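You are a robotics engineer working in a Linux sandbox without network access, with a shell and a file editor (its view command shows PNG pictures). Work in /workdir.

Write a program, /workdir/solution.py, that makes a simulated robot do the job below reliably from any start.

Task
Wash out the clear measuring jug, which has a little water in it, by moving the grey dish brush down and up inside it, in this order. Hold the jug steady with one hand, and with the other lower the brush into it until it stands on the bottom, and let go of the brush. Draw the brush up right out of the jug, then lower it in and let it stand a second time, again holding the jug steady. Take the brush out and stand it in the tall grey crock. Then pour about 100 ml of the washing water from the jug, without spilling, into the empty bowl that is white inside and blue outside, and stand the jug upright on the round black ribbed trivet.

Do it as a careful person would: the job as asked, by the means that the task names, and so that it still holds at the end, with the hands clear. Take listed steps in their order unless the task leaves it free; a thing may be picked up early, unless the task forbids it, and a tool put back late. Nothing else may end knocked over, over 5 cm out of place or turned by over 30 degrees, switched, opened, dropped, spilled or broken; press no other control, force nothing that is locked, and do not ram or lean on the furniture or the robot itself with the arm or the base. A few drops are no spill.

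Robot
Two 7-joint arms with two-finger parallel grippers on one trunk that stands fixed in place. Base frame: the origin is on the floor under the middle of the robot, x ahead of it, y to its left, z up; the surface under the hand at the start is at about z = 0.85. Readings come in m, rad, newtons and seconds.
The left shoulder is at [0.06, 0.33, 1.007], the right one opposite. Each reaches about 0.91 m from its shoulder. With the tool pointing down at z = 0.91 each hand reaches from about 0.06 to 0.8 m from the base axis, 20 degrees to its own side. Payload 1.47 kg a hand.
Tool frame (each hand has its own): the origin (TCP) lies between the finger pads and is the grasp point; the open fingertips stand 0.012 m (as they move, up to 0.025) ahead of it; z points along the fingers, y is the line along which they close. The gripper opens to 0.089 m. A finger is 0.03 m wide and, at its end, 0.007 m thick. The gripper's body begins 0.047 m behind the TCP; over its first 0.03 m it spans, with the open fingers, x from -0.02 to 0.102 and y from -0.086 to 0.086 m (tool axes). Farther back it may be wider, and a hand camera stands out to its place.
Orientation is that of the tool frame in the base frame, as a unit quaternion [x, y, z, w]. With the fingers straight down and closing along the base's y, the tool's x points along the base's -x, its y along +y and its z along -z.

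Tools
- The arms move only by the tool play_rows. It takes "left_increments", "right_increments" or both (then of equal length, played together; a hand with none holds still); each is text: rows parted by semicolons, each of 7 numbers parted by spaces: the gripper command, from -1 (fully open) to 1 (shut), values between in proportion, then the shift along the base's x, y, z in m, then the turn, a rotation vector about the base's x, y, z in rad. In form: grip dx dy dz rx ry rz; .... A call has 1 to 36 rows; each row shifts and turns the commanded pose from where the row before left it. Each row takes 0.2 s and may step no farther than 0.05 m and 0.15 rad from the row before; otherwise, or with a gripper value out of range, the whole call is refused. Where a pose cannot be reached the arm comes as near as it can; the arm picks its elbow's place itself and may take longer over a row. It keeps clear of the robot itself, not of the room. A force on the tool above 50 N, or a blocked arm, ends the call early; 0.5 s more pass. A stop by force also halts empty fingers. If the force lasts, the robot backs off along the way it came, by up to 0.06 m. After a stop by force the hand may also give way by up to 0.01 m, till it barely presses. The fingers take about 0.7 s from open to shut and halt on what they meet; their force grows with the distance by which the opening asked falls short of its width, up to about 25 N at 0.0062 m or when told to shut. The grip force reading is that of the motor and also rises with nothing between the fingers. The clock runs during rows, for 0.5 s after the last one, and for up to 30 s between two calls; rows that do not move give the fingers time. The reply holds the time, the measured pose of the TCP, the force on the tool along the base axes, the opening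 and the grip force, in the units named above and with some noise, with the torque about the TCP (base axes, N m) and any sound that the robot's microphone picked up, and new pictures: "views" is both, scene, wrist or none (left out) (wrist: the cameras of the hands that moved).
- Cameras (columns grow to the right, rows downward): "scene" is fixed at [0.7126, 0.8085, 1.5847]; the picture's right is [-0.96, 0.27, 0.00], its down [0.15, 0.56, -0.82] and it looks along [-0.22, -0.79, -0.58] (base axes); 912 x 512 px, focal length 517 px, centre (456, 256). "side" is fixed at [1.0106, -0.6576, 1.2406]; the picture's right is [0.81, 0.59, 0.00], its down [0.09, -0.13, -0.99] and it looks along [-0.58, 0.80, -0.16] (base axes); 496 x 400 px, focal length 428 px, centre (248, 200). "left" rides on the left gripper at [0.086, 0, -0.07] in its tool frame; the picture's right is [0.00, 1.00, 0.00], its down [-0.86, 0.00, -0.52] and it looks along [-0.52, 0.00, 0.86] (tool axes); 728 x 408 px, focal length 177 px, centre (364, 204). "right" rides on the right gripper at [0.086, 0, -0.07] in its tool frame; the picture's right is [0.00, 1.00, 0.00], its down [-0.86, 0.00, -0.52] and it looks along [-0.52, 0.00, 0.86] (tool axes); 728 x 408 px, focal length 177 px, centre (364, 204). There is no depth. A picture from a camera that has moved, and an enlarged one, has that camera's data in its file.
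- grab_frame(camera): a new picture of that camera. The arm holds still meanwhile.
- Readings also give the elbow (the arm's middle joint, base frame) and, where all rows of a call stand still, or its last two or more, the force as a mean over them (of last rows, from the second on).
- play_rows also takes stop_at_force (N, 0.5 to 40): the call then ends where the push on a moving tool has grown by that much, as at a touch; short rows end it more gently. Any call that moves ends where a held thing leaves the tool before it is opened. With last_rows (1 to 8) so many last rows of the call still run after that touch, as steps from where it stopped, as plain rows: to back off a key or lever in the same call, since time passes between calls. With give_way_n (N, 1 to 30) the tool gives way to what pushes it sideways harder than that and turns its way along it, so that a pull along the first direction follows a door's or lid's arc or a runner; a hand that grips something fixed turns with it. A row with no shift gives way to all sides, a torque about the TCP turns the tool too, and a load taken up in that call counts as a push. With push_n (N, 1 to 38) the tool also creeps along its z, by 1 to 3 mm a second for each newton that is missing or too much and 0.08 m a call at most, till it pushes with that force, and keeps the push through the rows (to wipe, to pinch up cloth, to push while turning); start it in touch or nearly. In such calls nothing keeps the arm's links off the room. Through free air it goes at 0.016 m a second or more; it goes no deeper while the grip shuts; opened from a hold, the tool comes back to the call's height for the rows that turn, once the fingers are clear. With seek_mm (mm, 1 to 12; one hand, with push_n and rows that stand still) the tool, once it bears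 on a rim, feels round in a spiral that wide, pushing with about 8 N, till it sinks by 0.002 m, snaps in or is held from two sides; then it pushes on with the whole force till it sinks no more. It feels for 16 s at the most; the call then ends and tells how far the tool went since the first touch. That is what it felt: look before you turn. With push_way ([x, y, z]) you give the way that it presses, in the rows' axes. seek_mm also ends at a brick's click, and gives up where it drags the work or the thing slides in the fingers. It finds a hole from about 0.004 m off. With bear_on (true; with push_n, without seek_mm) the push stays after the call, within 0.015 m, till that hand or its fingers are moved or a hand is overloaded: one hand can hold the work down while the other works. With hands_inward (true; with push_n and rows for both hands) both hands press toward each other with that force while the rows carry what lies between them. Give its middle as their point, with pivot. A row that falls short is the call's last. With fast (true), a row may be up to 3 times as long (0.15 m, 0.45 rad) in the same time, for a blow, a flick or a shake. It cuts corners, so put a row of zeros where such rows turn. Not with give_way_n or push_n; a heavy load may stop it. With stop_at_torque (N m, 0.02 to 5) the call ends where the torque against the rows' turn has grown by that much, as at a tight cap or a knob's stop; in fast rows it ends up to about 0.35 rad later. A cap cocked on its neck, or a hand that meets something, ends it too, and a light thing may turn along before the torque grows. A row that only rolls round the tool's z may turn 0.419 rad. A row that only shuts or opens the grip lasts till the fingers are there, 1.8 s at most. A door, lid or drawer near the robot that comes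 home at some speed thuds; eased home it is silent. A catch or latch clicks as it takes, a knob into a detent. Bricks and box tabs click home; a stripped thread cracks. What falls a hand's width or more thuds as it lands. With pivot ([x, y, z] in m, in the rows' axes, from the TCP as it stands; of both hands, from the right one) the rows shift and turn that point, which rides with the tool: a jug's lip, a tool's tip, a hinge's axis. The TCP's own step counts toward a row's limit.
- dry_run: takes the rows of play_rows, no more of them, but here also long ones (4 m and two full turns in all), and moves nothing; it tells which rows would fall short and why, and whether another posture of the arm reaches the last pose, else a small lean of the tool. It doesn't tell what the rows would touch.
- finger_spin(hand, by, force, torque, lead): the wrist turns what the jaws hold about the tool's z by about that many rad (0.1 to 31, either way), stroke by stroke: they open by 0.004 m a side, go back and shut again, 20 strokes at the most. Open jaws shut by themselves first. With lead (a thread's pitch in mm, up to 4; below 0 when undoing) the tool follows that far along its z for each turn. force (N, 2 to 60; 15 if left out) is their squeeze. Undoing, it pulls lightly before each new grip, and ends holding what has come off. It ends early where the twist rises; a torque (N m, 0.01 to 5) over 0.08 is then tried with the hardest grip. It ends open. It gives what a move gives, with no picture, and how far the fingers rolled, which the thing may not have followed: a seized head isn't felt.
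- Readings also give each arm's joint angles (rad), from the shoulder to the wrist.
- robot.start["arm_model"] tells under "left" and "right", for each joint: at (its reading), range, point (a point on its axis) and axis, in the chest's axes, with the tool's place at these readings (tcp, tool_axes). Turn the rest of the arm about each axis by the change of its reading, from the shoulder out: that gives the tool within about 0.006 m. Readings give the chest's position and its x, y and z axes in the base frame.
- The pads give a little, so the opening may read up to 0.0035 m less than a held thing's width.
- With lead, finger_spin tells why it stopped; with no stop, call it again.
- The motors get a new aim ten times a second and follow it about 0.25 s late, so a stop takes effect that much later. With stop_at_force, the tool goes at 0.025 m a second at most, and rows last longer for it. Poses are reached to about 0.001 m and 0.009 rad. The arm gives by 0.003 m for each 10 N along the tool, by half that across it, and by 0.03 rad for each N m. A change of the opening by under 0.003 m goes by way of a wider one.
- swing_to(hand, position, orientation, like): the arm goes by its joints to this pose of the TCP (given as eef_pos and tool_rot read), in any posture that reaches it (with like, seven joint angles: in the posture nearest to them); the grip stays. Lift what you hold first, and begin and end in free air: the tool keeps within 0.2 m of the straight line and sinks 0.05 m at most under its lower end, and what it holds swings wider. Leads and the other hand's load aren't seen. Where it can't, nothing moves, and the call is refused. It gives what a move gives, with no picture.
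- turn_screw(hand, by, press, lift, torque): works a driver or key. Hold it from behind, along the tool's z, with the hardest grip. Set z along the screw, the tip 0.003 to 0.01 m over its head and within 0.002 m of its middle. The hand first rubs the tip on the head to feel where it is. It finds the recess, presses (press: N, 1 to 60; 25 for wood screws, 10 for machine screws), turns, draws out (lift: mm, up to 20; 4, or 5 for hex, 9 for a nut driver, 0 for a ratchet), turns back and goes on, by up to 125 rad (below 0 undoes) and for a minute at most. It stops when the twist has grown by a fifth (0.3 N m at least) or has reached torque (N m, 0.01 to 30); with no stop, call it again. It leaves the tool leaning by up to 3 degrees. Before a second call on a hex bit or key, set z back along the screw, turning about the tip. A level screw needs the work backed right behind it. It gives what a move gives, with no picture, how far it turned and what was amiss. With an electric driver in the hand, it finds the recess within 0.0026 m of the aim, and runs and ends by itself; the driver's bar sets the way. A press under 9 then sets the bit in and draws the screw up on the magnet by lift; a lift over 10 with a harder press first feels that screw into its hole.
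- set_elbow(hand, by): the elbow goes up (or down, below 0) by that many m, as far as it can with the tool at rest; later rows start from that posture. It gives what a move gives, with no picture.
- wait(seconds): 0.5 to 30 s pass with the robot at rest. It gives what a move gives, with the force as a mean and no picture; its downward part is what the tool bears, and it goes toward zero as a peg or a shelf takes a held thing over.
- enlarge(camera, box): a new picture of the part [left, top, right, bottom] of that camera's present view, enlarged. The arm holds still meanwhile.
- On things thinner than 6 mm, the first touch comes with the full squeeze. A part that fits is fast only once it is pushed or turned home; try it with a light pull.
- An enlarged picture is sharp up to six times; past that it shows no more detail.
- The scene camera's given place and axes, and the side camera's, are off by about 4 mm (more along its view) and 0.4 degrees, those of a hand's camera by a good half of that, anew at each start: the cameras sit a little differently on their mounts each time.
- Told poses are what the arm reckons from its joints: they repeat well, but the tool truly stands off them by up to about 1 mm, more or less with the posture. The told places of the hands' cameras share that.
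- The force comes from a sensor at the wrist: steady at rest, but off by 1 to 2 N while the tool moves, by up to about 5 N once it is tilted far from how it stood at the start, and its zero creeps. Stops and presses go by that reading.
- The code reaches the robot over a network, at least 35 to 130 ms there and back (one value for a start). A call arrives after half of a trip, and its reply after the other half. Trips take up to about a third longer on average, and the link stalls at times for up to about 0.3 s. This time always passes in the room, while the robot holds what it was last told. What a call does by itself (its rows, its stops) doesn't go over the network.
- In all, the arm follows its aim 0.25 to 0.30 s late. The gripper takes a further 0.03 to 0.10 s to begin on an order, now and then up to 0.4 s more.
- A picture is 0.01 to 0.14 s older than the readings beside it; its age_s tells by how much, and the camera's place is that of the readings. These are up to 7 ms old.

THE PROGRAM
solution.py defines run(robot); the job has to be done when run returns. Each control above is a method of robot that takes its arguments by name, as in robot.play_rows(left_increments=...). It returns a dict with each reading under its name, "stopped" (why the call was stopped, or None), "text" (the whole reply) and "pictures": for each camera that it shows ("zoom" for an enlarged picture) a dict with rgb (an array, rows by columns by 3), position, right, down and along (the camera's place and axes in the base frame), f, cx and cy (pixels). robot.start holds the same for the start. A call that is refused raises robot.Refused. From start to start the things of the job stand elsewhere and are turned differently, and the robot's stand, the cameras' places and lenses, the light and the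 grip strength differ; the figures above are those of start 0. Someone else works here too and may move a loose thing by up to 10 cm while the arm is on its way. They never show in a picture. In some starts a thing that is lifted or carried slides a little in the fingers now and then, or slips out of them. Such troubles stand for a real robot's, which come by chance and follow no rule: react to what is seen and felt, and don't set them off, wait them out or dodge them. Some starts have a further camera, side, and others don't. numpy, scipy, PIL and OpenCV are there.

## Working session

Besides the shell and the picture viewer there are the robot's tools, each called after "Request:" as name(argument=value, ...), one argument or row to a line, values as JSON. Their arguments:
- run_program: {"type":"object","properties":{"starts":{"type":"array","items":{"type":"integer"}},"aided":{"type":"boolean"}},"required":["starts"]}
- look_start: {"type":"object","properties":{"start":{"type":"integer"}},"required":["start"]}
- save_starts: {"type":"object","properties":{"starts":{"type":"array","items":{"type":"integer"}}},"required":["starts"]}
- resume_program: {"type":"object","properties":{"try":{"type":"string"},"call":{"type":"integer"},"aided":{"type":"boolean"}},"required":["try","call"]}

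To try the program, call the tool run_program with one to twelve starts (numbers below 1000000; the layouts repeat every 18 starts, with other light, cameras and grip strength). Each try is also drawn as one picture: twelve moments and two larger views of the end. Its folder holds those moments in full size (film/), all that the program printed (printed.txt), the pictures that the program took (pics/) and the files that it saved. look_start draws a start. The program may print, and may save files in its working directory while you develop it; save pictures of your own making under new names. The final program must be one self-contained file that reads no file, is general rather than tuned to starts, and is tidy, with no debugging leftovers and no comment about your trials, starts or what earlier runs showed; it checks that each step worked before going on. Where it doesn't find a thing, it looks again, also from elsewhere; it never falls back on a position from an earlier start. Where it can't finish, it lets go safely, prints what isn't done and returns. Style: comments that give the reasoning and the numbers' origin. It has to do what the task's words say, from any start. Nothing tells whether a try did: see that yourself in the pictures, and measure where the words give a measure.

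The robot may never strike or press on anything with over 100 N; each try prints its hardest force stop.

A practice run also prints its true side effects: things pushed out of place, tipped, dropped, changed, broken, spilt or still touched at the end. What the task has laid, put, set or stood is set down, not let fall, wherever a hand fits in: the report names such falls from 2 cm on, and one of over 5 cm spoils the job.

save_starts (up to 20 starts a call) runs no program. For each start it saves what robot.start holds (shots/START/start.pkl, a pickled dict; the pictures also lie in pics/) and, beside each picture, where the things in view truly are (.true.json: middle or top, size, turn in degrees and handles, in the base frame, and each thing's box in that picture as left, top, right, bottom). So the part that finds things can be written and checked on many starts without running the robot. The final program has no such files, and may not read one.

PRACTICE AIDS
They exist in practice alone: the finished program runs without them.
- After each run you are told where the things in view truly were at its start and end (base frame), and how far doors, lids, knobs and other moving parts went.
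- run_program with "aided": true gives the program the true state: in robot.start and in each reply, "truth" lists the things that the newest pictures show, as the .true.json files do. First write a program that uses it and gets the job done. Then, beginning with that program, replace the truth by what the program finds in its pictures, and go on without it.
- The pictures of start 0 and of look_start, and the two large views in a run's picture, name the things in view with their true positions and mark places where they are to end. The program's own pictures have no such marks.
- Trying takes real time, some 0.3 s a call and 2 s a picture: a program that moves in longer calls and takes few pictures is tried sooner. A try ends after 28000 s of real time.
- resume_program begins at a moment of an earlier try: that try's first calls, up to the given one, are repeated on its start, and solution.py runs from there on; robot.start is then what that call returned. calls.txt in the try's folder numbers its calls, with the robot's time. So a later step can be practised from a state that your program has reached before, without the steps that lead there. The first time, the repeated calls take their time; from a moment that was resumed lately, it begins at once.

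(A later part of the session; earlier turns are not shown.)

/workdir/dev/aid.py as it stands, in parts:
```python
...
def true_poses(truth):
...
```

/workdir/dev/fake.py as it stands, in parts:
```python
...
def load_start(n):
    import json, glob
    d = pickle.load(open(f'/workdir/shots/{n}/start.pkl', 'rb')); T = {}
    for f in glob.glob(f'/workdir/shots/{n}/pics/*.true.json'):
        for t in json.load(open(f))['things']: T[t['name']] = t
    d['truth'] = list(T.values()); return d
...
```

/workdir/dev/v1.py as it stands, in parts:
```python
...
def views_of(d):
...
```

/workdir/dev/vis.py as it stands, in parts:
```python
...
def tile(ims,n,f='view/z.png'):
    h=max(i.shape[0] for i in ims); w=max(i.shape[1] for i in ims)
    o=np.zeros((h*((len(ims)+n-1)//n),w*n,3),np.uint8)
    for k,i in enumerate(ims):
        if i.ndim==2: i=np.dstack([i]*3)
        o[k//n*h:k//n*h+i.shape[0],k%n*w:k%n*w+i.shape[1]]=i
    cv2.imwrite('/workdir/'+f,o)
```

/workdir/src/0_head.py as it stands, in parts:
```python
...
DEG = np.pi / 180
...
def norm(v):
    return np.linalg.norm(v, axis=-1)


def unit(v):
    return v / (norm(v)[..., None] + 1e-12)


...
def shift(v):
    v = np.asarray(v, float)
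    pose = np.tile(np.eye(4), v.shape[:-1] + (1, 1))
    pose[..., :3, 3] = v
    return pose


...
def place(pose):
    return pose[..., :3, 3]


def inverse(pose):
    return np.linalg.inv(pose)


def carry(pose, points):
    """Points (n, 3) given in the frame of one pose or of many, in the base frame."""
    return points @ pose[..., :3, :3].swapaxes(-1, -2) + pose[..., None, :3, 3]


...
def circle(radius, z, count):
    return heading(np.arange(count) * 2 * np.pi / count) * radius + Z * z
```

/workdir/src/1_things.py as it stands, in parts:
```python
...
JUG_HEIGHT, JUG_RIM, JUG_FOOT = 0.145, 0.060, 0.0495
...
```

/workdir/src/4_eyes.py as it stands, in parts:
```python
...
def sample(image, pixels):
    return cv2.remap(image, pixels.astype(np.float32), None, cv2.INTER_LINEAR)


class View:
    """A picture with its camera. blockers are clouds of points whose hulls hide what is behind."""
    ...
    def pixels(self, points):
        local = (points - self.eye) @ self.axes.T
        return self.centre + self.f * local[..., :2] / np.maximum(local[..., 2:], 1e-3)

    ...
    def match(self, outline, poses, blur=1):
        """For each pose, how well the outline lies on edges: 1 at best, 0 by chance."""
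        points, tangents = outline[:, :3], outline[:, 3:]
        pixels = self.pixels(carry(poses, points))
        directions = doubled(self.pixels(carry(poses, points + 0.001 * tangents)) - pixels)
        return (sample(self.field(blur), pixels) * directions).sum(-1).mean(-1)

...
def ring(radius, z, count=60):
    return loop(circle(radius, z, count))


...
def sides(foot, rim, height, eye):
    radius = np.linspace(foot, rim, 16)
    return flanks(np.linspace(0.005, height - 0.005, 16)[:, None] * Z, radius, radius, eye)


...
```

View /workdir/view/z.png

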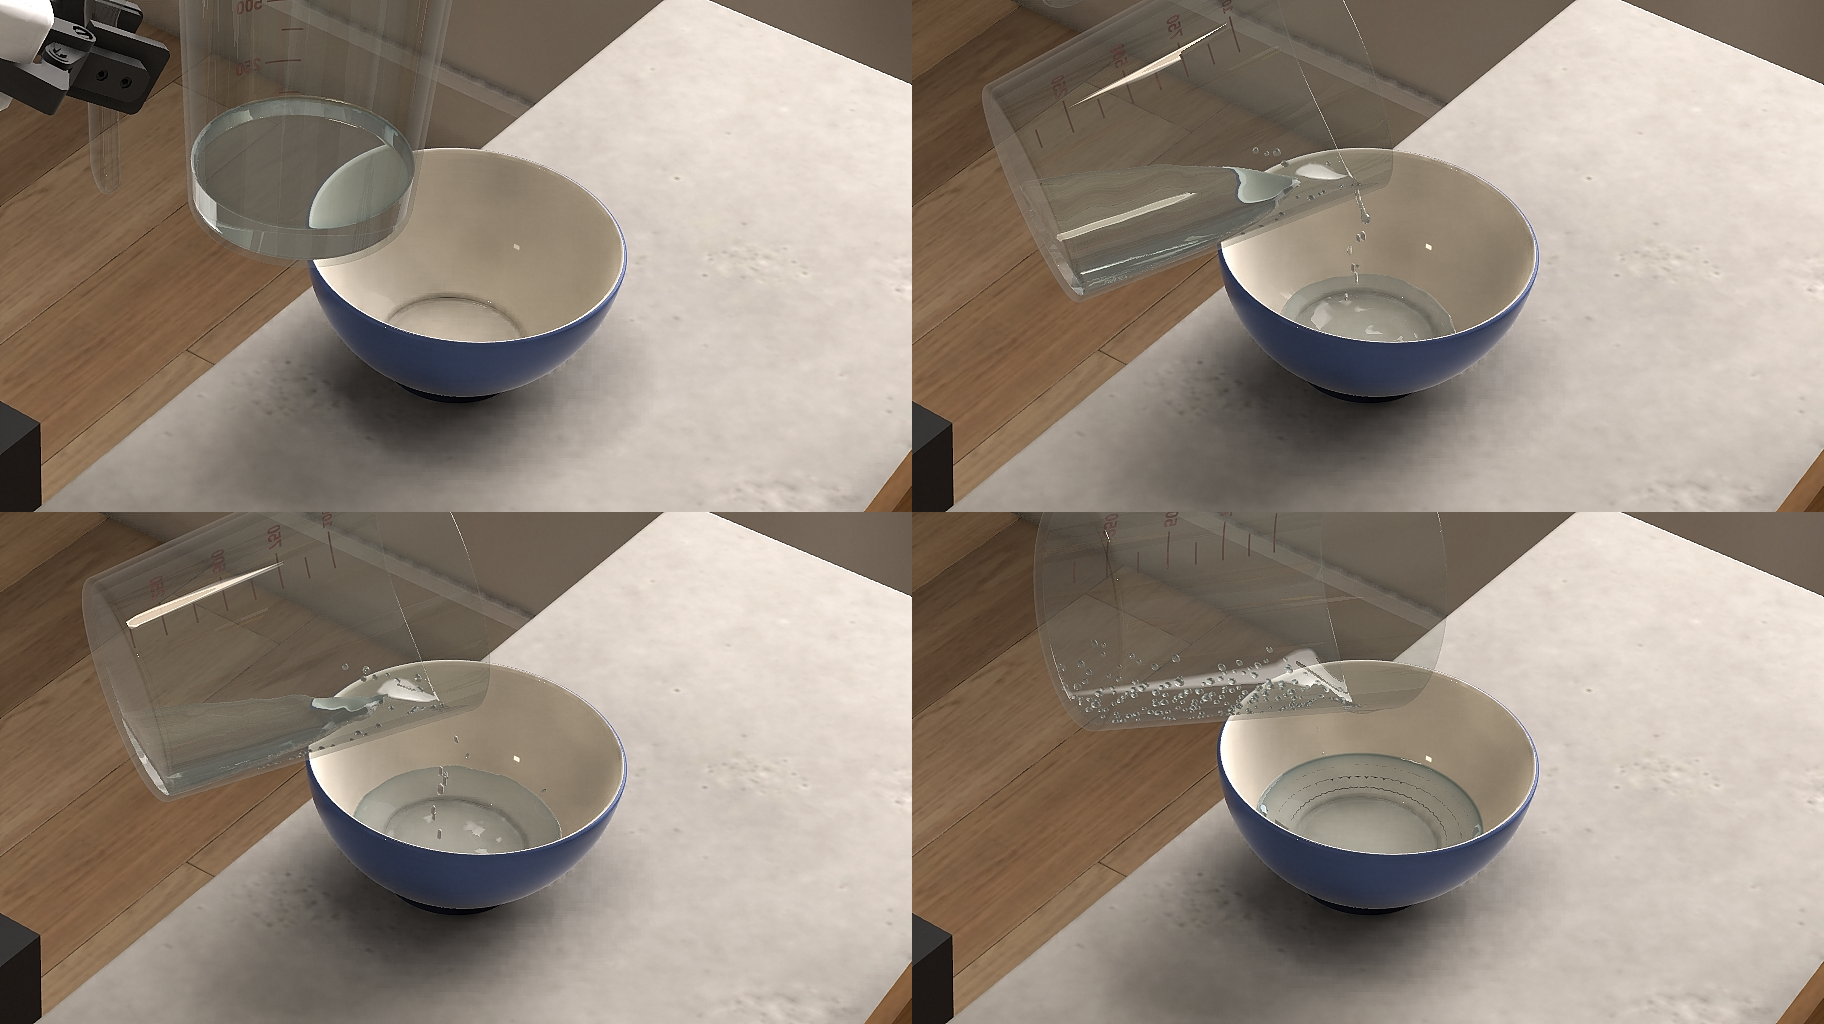

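```bash
cd /workdir; cat runs/006_start9/printed.txt | cut -c1-200; ls runs/006_start9 runs/006_start9/pics | head -40; cat runs/005_start8/printed.txt | cut -c1-160 | grep -v model
```

```text
plan left 3 2.04
rim45
   open 7.3 0.0395 0.0 [ 0. -0. -0.] 101.0 tilt 0 0
   held 8.7 0.008 22.3 [-2. -1.  1.] 99.0 tilt 1 0
   lifted 9.8 0.0084 21.7 [-2. -1.  1.] 99.0 tilt 1 0
   high 11.2 0.0084 21.8 [-1. -1.  1.] 99.0 tilt 1 0
   tilted 14.4 0.0084 21.6 [-2. -2. -0.] 96.0 tilt 59 59
   back 18.2 0.0084 22.2 [-2. -2.  1.] 99.0 tilt 1 1
plan left 0 0.38
h45
   open 26.8 0.0595 0.0 [ 0.  0. -0.] 98.0 tilt 0 0
   held 28.2 0.022 21.9 [ 0.  0. -1.] 99.0 tilt 0 0
   lifted 29.4 0.022 22.7 [ -0.   2. -16.] 98.0 tilt 11 0
plan left 0 0.18
h30
   open 37.9 0.0595 0.0 [ 0.  0. -1.] 98.0 tilt 0 0
   held 39.2 0.0217 22.4 [-0.  0.  1.] 98.0 tilt 0 0
   lifted 40.4 0.0217 21.8 [-1.  0. -1.] 98.0 tilt 0 0
plan left 0 1.26
wall65
   open 49.7 0.0504 0.0 [ 0.  0. -0.] 98.0 tilt 0 0
   held 51.0 0.0217 21.7 [ 0. -0. -1.] 98.0 tilt 0 0
   lifted 52.2 0.0217 21.9 [-0.  1. -3.] 98.0 tilt 2 0
NO PLAN
runs/006_start9:
calls.txt
e.pkl
film
film.png
pics
printed.txt
solution.py

runs/006_start9/pics:
000_left.json
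000_left.png
000_right.json
000_right.png
000_scene.json
000_scene.png
000_side.json
000_side.png
010_left.json
010_left.png
046_zoom.json
046_zoom.png
plan left (np.int64(18), array([ 0.934,  0.146, -0.417,  1.817, -0.804,  1.009, -1.683]), np.float64(0.6064241614562746)) cpu 0.4 got [ 0.935  0.148 -0.417  1.8
rim gap 0.0072 28.1 [0.2, 0.3, 0.7]
rim lifted 13.9 [0.35, 0.05, -2.3] 0.07 [-0.15, -0.02, 0.02] tilt 0.52 0.0072 []
plan left (np.int64(1), array([ 0.818,  0.13 , -0.478,  1.631, -0.006,  1.364, -0.44 ]), np.float64(0.2992479773037784)) cpu 0.6 got [ 0.766  0.127 -0.421  1.63
rim gap 0.0056 26.9 [0.7, 0.3, 0.3]
rim lifted 31.3 [0.17, 0.01, -2.88] 0.02 [-0.11, 0.14, 0.0] tilt 0.41 0.0056 []
plan left (np.int64(36), array([ 1.006, -0.897, -0.612,  2.921, -1.851,  0.705,  1.729]), np.float64(2.468827241891025)) cpu 1.5 got [ 0.984 -0.885 -0.597  2.92
empty 43.1 [0.01, 1.39, 0.77] -0.02 [-0.1, 0.09, -0.18] tilt 59.78 0.04 []
finger force 27.5
lifted 51.0 [0.09, 1.38, -2.13] 0.08 [-0.07, 0.35, -0.17] tilt 0.41 0.0216 []
over 56.8 [0.94, -0.26, -2.67] 0.24 [-0.23, 0.23, 0.14] tilt 0.09 0.0216 []
tilt 60 61.6 [0.14, 0.02, -3.07] 0.19 [-0.03, 0.04, 0.0] tilt 60.19 0.0216 []
tilt 60 64.2 [0.12, 0.05, -3.07] 0.21 [-0.04, 0.03, 0.0] tilt 60.19 0.0216 []
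tilt 68 68.0 [0.14, 0.19, -3.17] 0.23 [0.0, 0.02, -0.01] tilt 67.89 0.0216 []
tilt 68 70.6 [0.19, 0.23, -3.15] 0.25 [-0.05, 0.05, -0.01] tilt 67.89 0.0216 []
tilt 72 73.6 [0.05, 0.35, -3.06] 0.26 [-0.04, 0.03, 0.0] tilt 72.13 0.0216 []
tilt 72 76.2 [0.08, 0.35, -2.99] 0.22 [-0.04, 0.0, 0.0] tilt 72.13 0.0216 []
tilt 75 79.0 [0.03, 0.37, -2.96] 0.36 [-0.03, 0.02, -0.01] tilt 75.20 0.0216 []
tilt 75 81.6 [0.0, 0.32, -2.9] 0.35 [-0.03, -0.01, 0.0] tilt 75.20 0.0216 []
tilt 78 84.5 [-0.03, 0.54, -2.65] 0.25 [-0.06, -0.01, 0.01] tilt 78.33 0.0216 []
tilt 78 87.1 [-0.04, 0.51, -2.62] 0.15 [-0.05, 0.01, 0.0] tilt 78.33 0.0216 []
tilt 80 89.8 [-0.08, 0.59, -2.6] 0.33 [-0.09, -0.01, 0.02] tilt 80.07 0.0216 []
tilt 80 92.3 [-0.12, 0.6, -2.55] 0.3 [-0.05, 0.01, 0.0] tilt 80.07 0.0216 []
tilt 82 95.2 [-0.21, 0.56, -2.55] 0.52 [-0.1, -0.02, 0.02] tilt 82.48 0.0216 []
tilt 82 97.8 [-0.17, 0.57, -2.53] 0.44 [-0.09, -0.04, 0.03] tilt 82.48 0.0216 []
tilt 85 100.6 [-0.17, 0.68, -2.44] 0.12 [-0.08, -0.02, 0.03] tilt 85.00 0.0216 []
tilt 85 103.2 [-0.24, 0.67, -2.39] 0.12 [-0.1, -0.02, 0.03] tilt 85.06 0.0216 []
tilt 95 107.2 [-0.29, 1.11, -2.55] 0.37 [-0.13, -0.02, 0.05] tilt 94.89 0.0216 []
tilt 95 109.8 [-0.3, 1.09, -2.54] 0.38 [-0.13, -0.02, 0.05] tilt 94.89 0.0216 []
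back 82 113.8 [-0.13, 0.78, -2.32] 0.3 [-0.11, -0.02, 0.03] tilt 82.51 0.0216 []
back 78 117.2 [-0.1, 0.46, -2.18] 0.03 [-0.06, 0.0, -0.01] tilt 77.95 0.0216 []
back 72 121.0 [-0.08, 0.43, -2.09] 0.3 [-0.06, -0.02, 0.0] tilt 72.25 0.0216 []
back 60 124.8 [0.11, 0.09, -1.8] 0.25 [-0.04, 0.0, 0.0] tilt 60.16 0.0216 []
over 130.4 [0.76, -0.3, -1.49] 0.05 [-0.13, 0.16, 0.11] tilt 0.07 0.0216 []
stopped in row 10 (left hand): the force on the tool changed by as much as was asked; the commanded pose now lies on the row's line, as far along as the tool go
down 140.3 [-0.17, 1.81, 0.73] 0.17 [-0.05, -0.01, -0.21] tilt 0.27 0.0216 []
end 145.9 [-0.31, 1.74, 0.43] 0.09 [-0.09, 0.05, -0.19] tilt 0.20 0.0888 []
```

```bash
cd /workdir; export OMP_NUM_THREADS=1; cat > /tmp/b.py <<'E'
import sys; sys.path.insert(0,'/workdir/dev')
from v1 import *
from vis import tile
P=pickle.load(open('/workdir/runs/005_start8/e.pkl','rb'))
T=true_poses(load_start(8)['truth'])
ims=[]
for k in('bowl0','bowl75','bowl80','bowl95','over2','left80'):
    v=View('scene',P[k],[],np.eye(3))
    p,s=fit([v],OUTLINES['bowl'],T['bowl'],[.01,.01,0,0,0,0])
    p,s=fit([v],OUTLINES['bowl'],p,[.002,.002,.002,0,0,0])
    e=carry(inverse(p),v.eye[None])[0]
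    R=np.arange(.02,.066,.0004); Zs=np.arange(0.0,.05,.0004)
    S=np.zeros((len(R),len(Zs)))
    for i,r in enumerate(R):
        o=ring(r,0,120)
        if 'bowl' in k: o=o[unit(o[:,:2])@unit(e[:2])<0.1]
        S[i]=v.match(o,p@shift(Zs[:,None]*Z))
    out=[]
    for _ in range(3):
        i,j=np.unravel_index(S.argmax(),S.shape); out.append((round(R[i]*1000,1),round(Zs[j]*1000,1),round(S[i,j],2))); S[max(i-12,0):i+12,max(j-12,0):j+12]=0
    print(k,(place(p)-place(T['bowl']))*1000,s,np.array(out).tolist())
tile([P[k]['rgb'][:,:,::-1] for k in('rimhover45','rimheld45','over','left60','left80','over2')],2)
# capacity of the tilted jug
g=np.stack(np.meshgrid(np.arange(-.06,.06,.001),np.arange(-.06,.06,.001),np.arange(.004,.145,.001)),-1).reshape(-1,3)+.0005
g=g[norm(g[:,:2])<np.interp(g[:,2],[0,.145],[.0478,.0585])]
print('120 ml level',np.sort(g[:,2])[120000],'total',len(g)/1000)
for t in(60,68,72,75,78,80,82,85,88):
    up=np.array([np.sin(t*DEG),0,np.cos(t*DEG)])
    print(t,[(g@up<np.array([x,0,.145])@up).sum()/1000 for x in(-.0585,-.062,-.072)],(g@up<np.array([-.0585,0,.145])@up+.002).sum()/1000)
E
python3 /tmp/b.py
```

```text
bowl0 [ 0.4349  3.1353 -0.6805] 0.7524871893921555 [[27.6, 16.4, 0.63], [32.4, 12.4, 0.59], [36.8, 7.2, 0.55]]
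bowl75 [ 0.779   2.9693 -0.5586] 0.7628715920948866 [[27.6, 19.2, 0.64], [35.6, 12.8, 0.57], [30.0, 13.6, 0.46]]
bowl80 [ 0.362   2.832  -0.5767] 0.7926828064464111 [[35.2, 15.6, 0.68], [48.0, 23.6, 0.63], [30.0, 20.0, 0.59]]
bowl95 [ 0.1345  2.6501 -0.6904] 0.840880107431196 [[54.0, 27.2, 0.79], [48.8, 31.2, 0.75], [34.8, 17.6, 0.66]]
over2 [ 0.6136  0.6947 -1.8249] 0.7751295039968802 [[54.4, 29.6, 0.58], [52.8, 34.4, 0.51], [54.0, 24.4, 0.5]]
left80 [-2.1556 -3.1624  0.6737] 0.48340832413614193 [[48.8, 25.2, 0.36], [50.0, 20.0, 0.36], [47.6, 30.4, 0.36]]
120 ml level 0.0205 total 1262.316
60 [np.float64(377.256), np.float64(335.64), np.float64(230.716)] 405.878
68 [np.float64(215.768), np.float64(178.81), np.float64(94.138)] 240.54
72 [np.float64(147.622), np.float64(114.35), np.float64(45.372)] 169.592
75 [np.float64(102.328), np.float64(72.998), np.float64(19.05)] 122.182
78 [np.float64(62.914), np.float64(38.56), np.float64(3.402)] 80.33
80 [np.float64(40.544), np.float64(20.19), np.float64(0.046)] 55.744
82 [np.float64(21.524), np.float64(6.682), np.float64(0.0)] 34.526
85 [np.float64(2.04), np.float64(0.0), np.float64(0.0)] 9.964
88 [np.float64(0.0), np.float64(0.0), np.float64(0.0)] 0.894
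```

View /workdir/view/z.png

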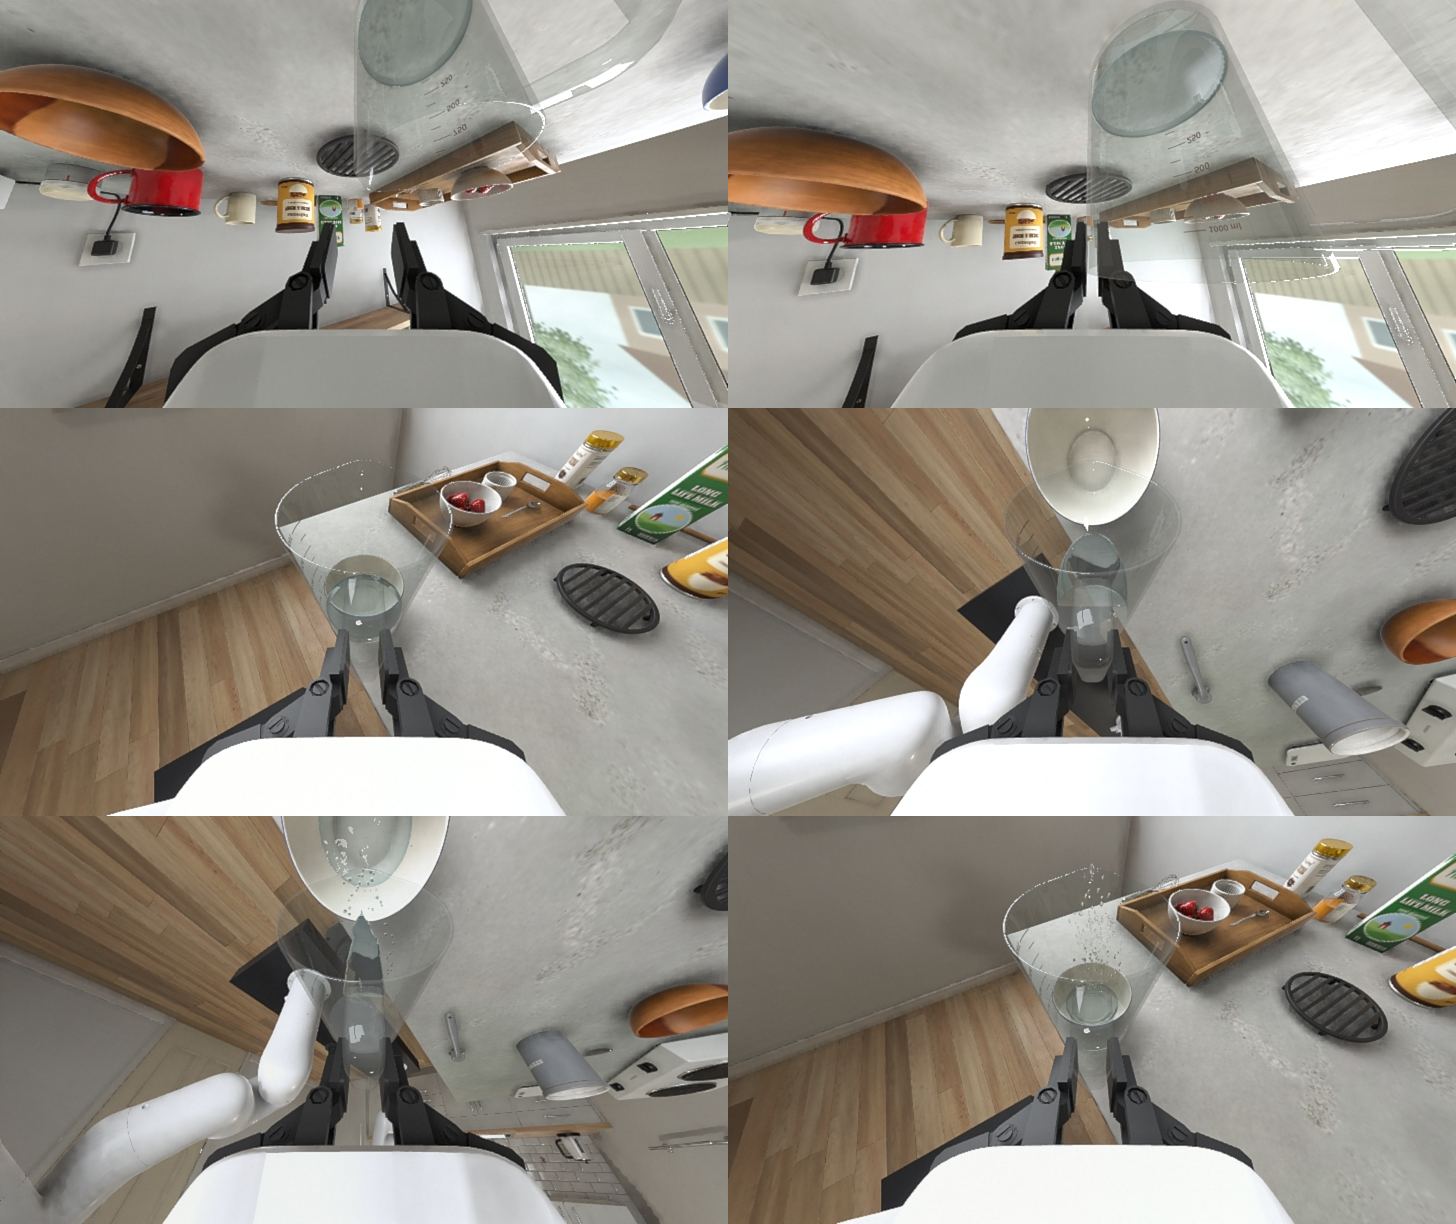

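```bash
cd /workdir; export OMP_NUM_THREADS=1; cat > /tmp/b.py <<'E'
import sys; sys.path.insert(0,'/workdir/dev')
from v1 import *
from vis import tile
P=pickle.load(open('/workdir/runs/005_start8/e.pkl','rb'))
T=true_poses(load_start(8)['truth'])
ims=[]
for k in('bowl0','bowl75','bowl80','bowl95'):
    v=View('scene',P[k],[],np.eye(3))
    p,s=fit([v],OUTLINES['bowl'],T['bowl'],[.01,.01,0,0,0,0])
    e=carry(inverse(p),v.eye[None])[0]
    L=np.log(cv2.GaussianBlur(v.rgb,(0,0),1).astype('f4')+5); W=(L[...,1]+L[...,2])/2-L[...,0]-0.2*L[...,0]
    R=np.arange(.024,.062,.0002); Zs=np.arange(0.004,.04,.0002)
    S=np.zeros((len(R),len(Zs)))
    for i,r in enumerate(R):
        o=circle(1,0,120); o=o[o[:,:2]@unit(e[:2])<0.05]
        a,b=[sample(W,v.pixels(carry(p@shift(Zs[:,None]*Z),o*(r+d)))) for d in(-.0008,.0008)]
        S[i]=np.clip(a-b,-.06,.06).mean(1)
    i,j=np.unravel_index(S.argmax(),S.shape); print(k,R[i],Zs[j],S[i,j])
    im=cv2.resize(v.rgb[:,:,::-1],None,fx=2.5,fy=2.5,interpolation=cv2.INTER_CUBIC)
    for q in v.pixels(carry(p,np.vstack([circle(R[i],Zs[j],40),circle(.073,.067,40)]))): cv2.circle(im,tuple(((q+.5)*2.5).astype(int).tolist()),1,(0,0,255),-1)
    if k=='bowl0':
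        blue=(L[...,2]-L[...,0]>0.15)|(L.max(2)<np.log(35)); blue[:, :290]=0; blue[:,650:]=0; blue[:150]=0
        hull=cv2.convexHull(np.argwhere(blue)[:,::-1].astype('i4')); M=np.zeros(blue.shape,'f4'); cv2.fillConvexPoly(M,hull,1); M[:260]=1
        for z in np.arange(0,.066,.005):
            rr=[r for r in np.arange(.02,.08,.0002) if sample(M,v.pixels(carry(p,circle(r,z,200)))[None]).min()>.5]; print('outer',round(z,3),round(max(rr),4) if rr else None)
    ims.append(im[330:1050,700:1620])
tile(ims,2)
for s in range(0,38):
    d=load_start(s); T=true_poses(d['truth']); V=views_of(d); out=[]
    if 'side' in d['pictures']: V=[View('scene',d['pictures']['side'],[],np.eye(3))]+V
    for v in V[:-2]:
        best=[(fit([v],lambda e:np.vstack([ring(.0472+.07*z,z),ring(JUG_RIM-.0007,JUG_HEIGHT),ring(.049,.002,30),sides(JUG_FOOT,JUG_RIM,JUG_HEIGHT,e)]),T['jug'],[.006,.006,.004,0,0,0],rounds=7)[1],z) for z in np.arange(.014,.042,.002)]
        out.append(np.round(max(best),3))
    print(s,*out,flush=True)
E
python3 /tmp/b.py
```

```text
bowl0 0.033199999999999945 0.010599999999999988 0.01275905966758728
outer 0.0 0.0346
outer 0.005 0.0384
outer 0.01 0.0422
outer 0.015 0.0462
outer 0.02 0.0502
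outer 0.025 0.054
outer 0.03 0.058
outer 0.035 0.0608
outer 0.04 0.0634
outer 0.045 0.066
outer 0.05 0.0682
outer 0.055 0.0676
outer 0.06 0.0724
outer 0.065 0.0742
bowl75 0.041399999999999895 0.016799999999999978 0.03973991796374321
bowl80 0.04899999999999985 0.02299999999999997 0.0535292811691761
bowl95 0.053199999999999824 0.028399999999999957 0.058845680207014084
0 [0.207 0.022] [0.392 0.02 ]
1 [0.23  0.018] [0.306 0.022]
2 [0.4   0.016] [0.54 0.02]
3 [0.367 0.02 ] [0.596 0.022]
4 [0.389 0.02 ] [0.483 0.02 ]
5 [0.271 0.02 ] [0.452 0.022]
6 [0.477 0.018] [0.52  0.022]
7 [0.299 0.022] [0.427 0.02 ]
8 [0.319 0.022] [0.591 0.02 ]
9 [0.244 0.022] [0.55 0.02]
10 [0.271 0.02 ] [0.409 0.02 ]
11 [0.277 0.042] [0.521 0.02 ]
12 [0.263 0.014] [0.495 0.022]
13 [0.432 0.022] [0.553 0.022]
14 [0.448 0.016] [0.53  0.022]
15 [0.258 0.018] [0.471 0.022]
16 [0.277 0.022] [0.467 0.022]
17 [0.418 0.02 ] [0.494 0.022]
18 [0.261 0.02 ] [0.439 0.02 ]
19 [0.324 0.018] [0.473 0.02 ]
20 [0.358 0.036] [0.485 0.022]
21 [0.272 0.022] [0.549 0.022]
22 [0.257 0.016] [0.51  0.018]
23 [0.485 0.02 ] [0.442 0.022]
24 [0.231 0.042] [0.441 0.02 ]
25 [0.308 0.022] [0.526 0.022]
26 [0.271 0.022] [0.449 0.024]
27 [0.327 0.022] [0.503 0.022]
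28 [0.445 0.018] [0.444 0.024]
29 [0.243 0.022] [0.447 0.022]
30 [0.236 0.02 ] [0.494 0.022]
31 [0.242 0.022] [0.38  0.022]
32 [0.381 0.018] [0.539 0.02 ]
33 [0.326 0.02 ] [0.498 0.022]
34 [0.251 0.022] [0.583 0.022]
35 [0.208 0.02 ] [0.547 0.02 ]
36 [0.436 0.016] [0.46  0.022]
37 [0.273 0.02 ] [0.449 0.02 ]
```

View /workdir/view/z.png

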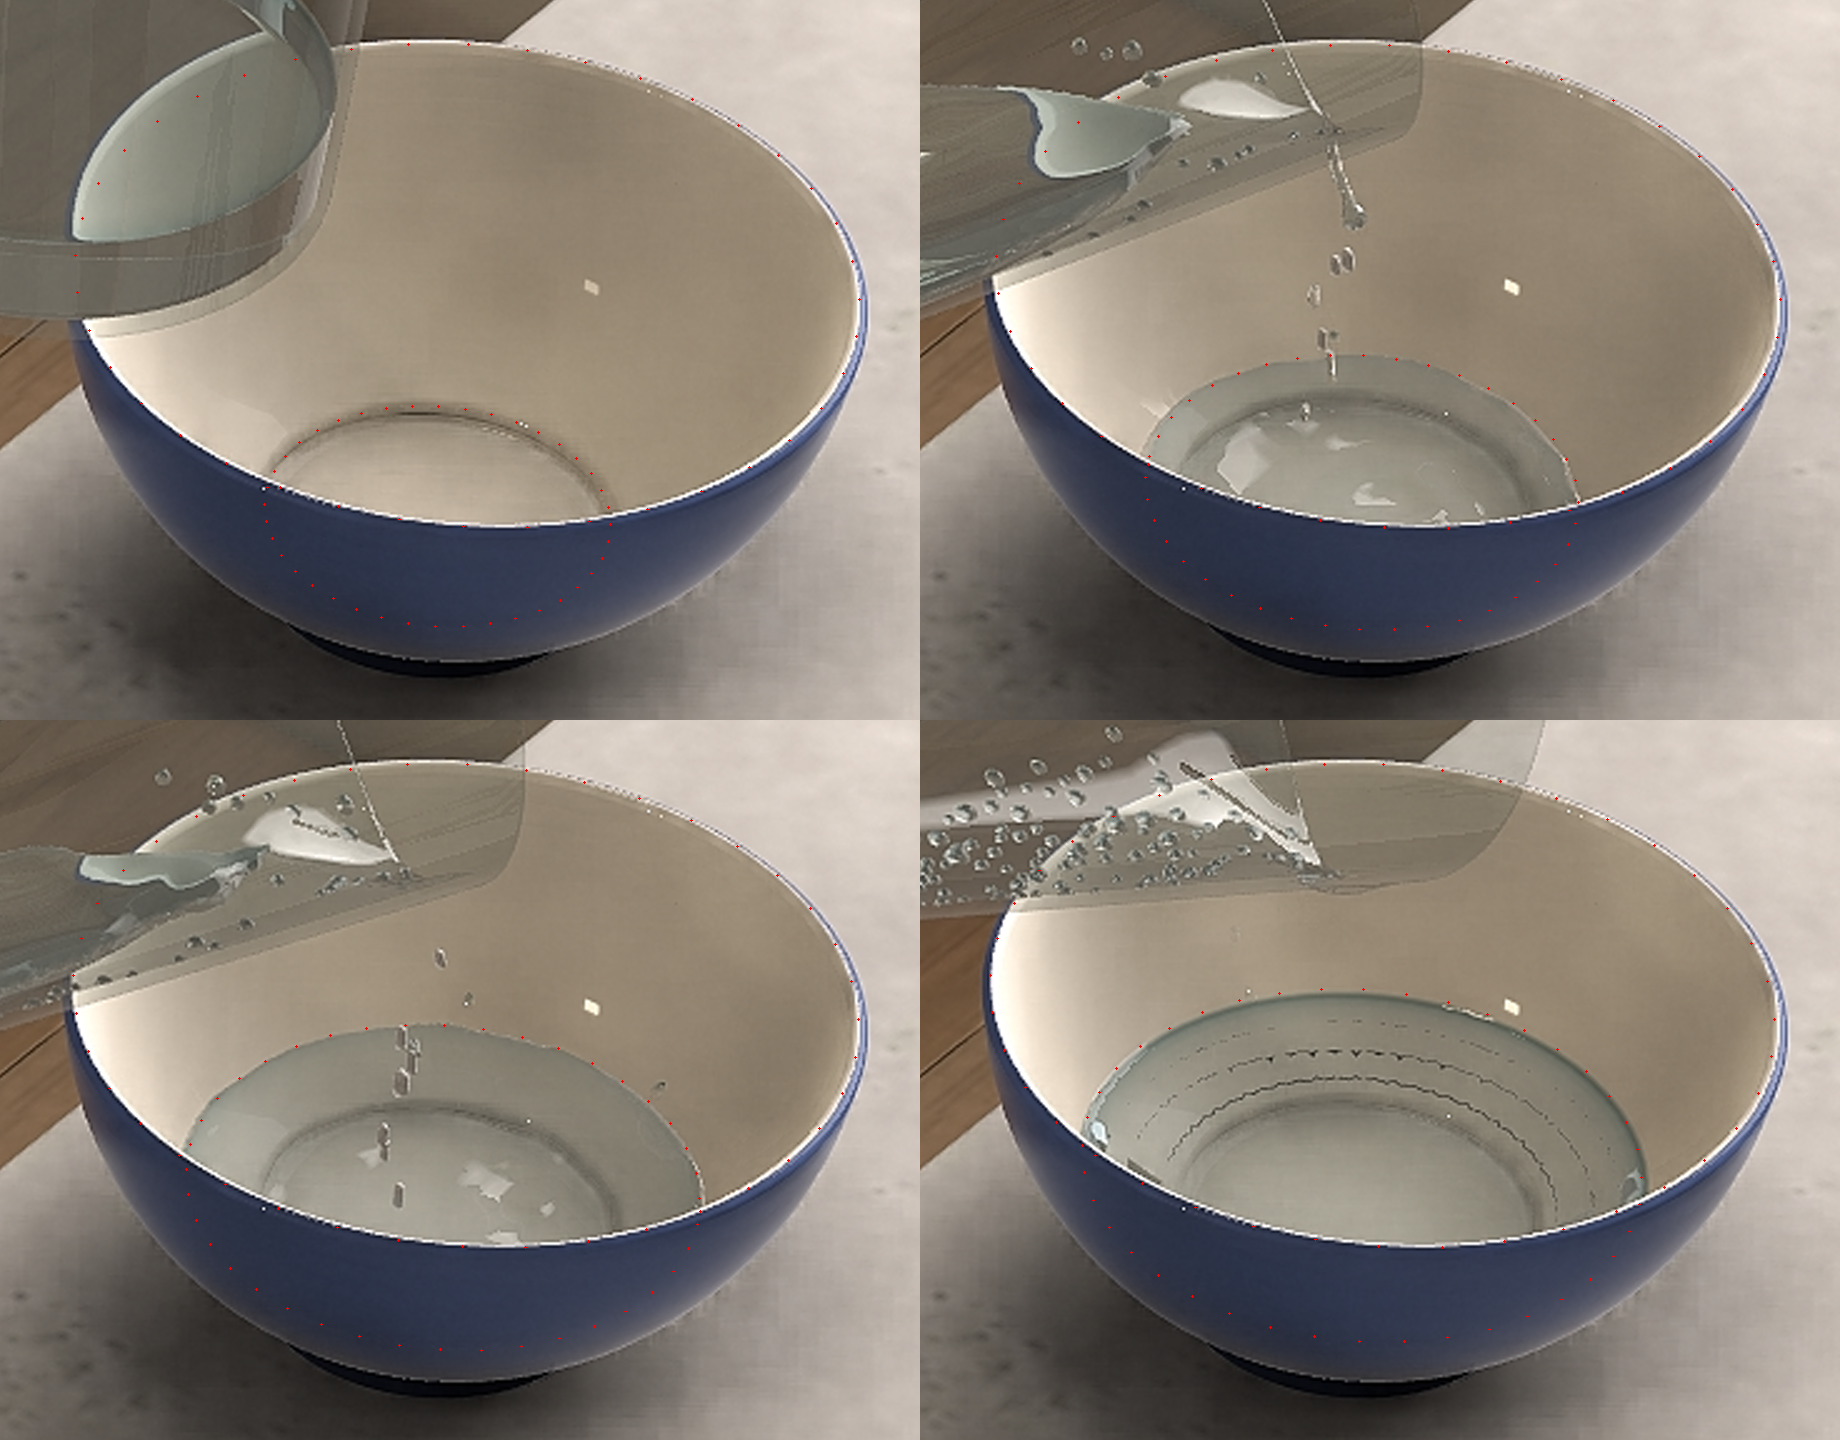

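```bash
cd /workdir
cat > /tmp/b.py <<'E'
import sys; sys.path.insert(0,'/workdir/dev')
from vis import *
P=pickle.load(open('/workdir/runs/004_start9/e.pkl','rb'))
print(list(P))
tile([cv2.resize(P[k]['rgb'][:,:,::-1],(728,408)) for k in('lifted','above180','rest180','scene180','left180','jughover')],2)
E
python3 /tmp/b.py
```

```text
['hover', 'lifted', 'jughover', 'jugheld', 'above180', 'rest180', 'scene180', 'left180', 'above90', 'rest90', 'scene90', 'left90', 'above-90', 'rest-90', 'scene-90', 'left-90', 'above0']
```

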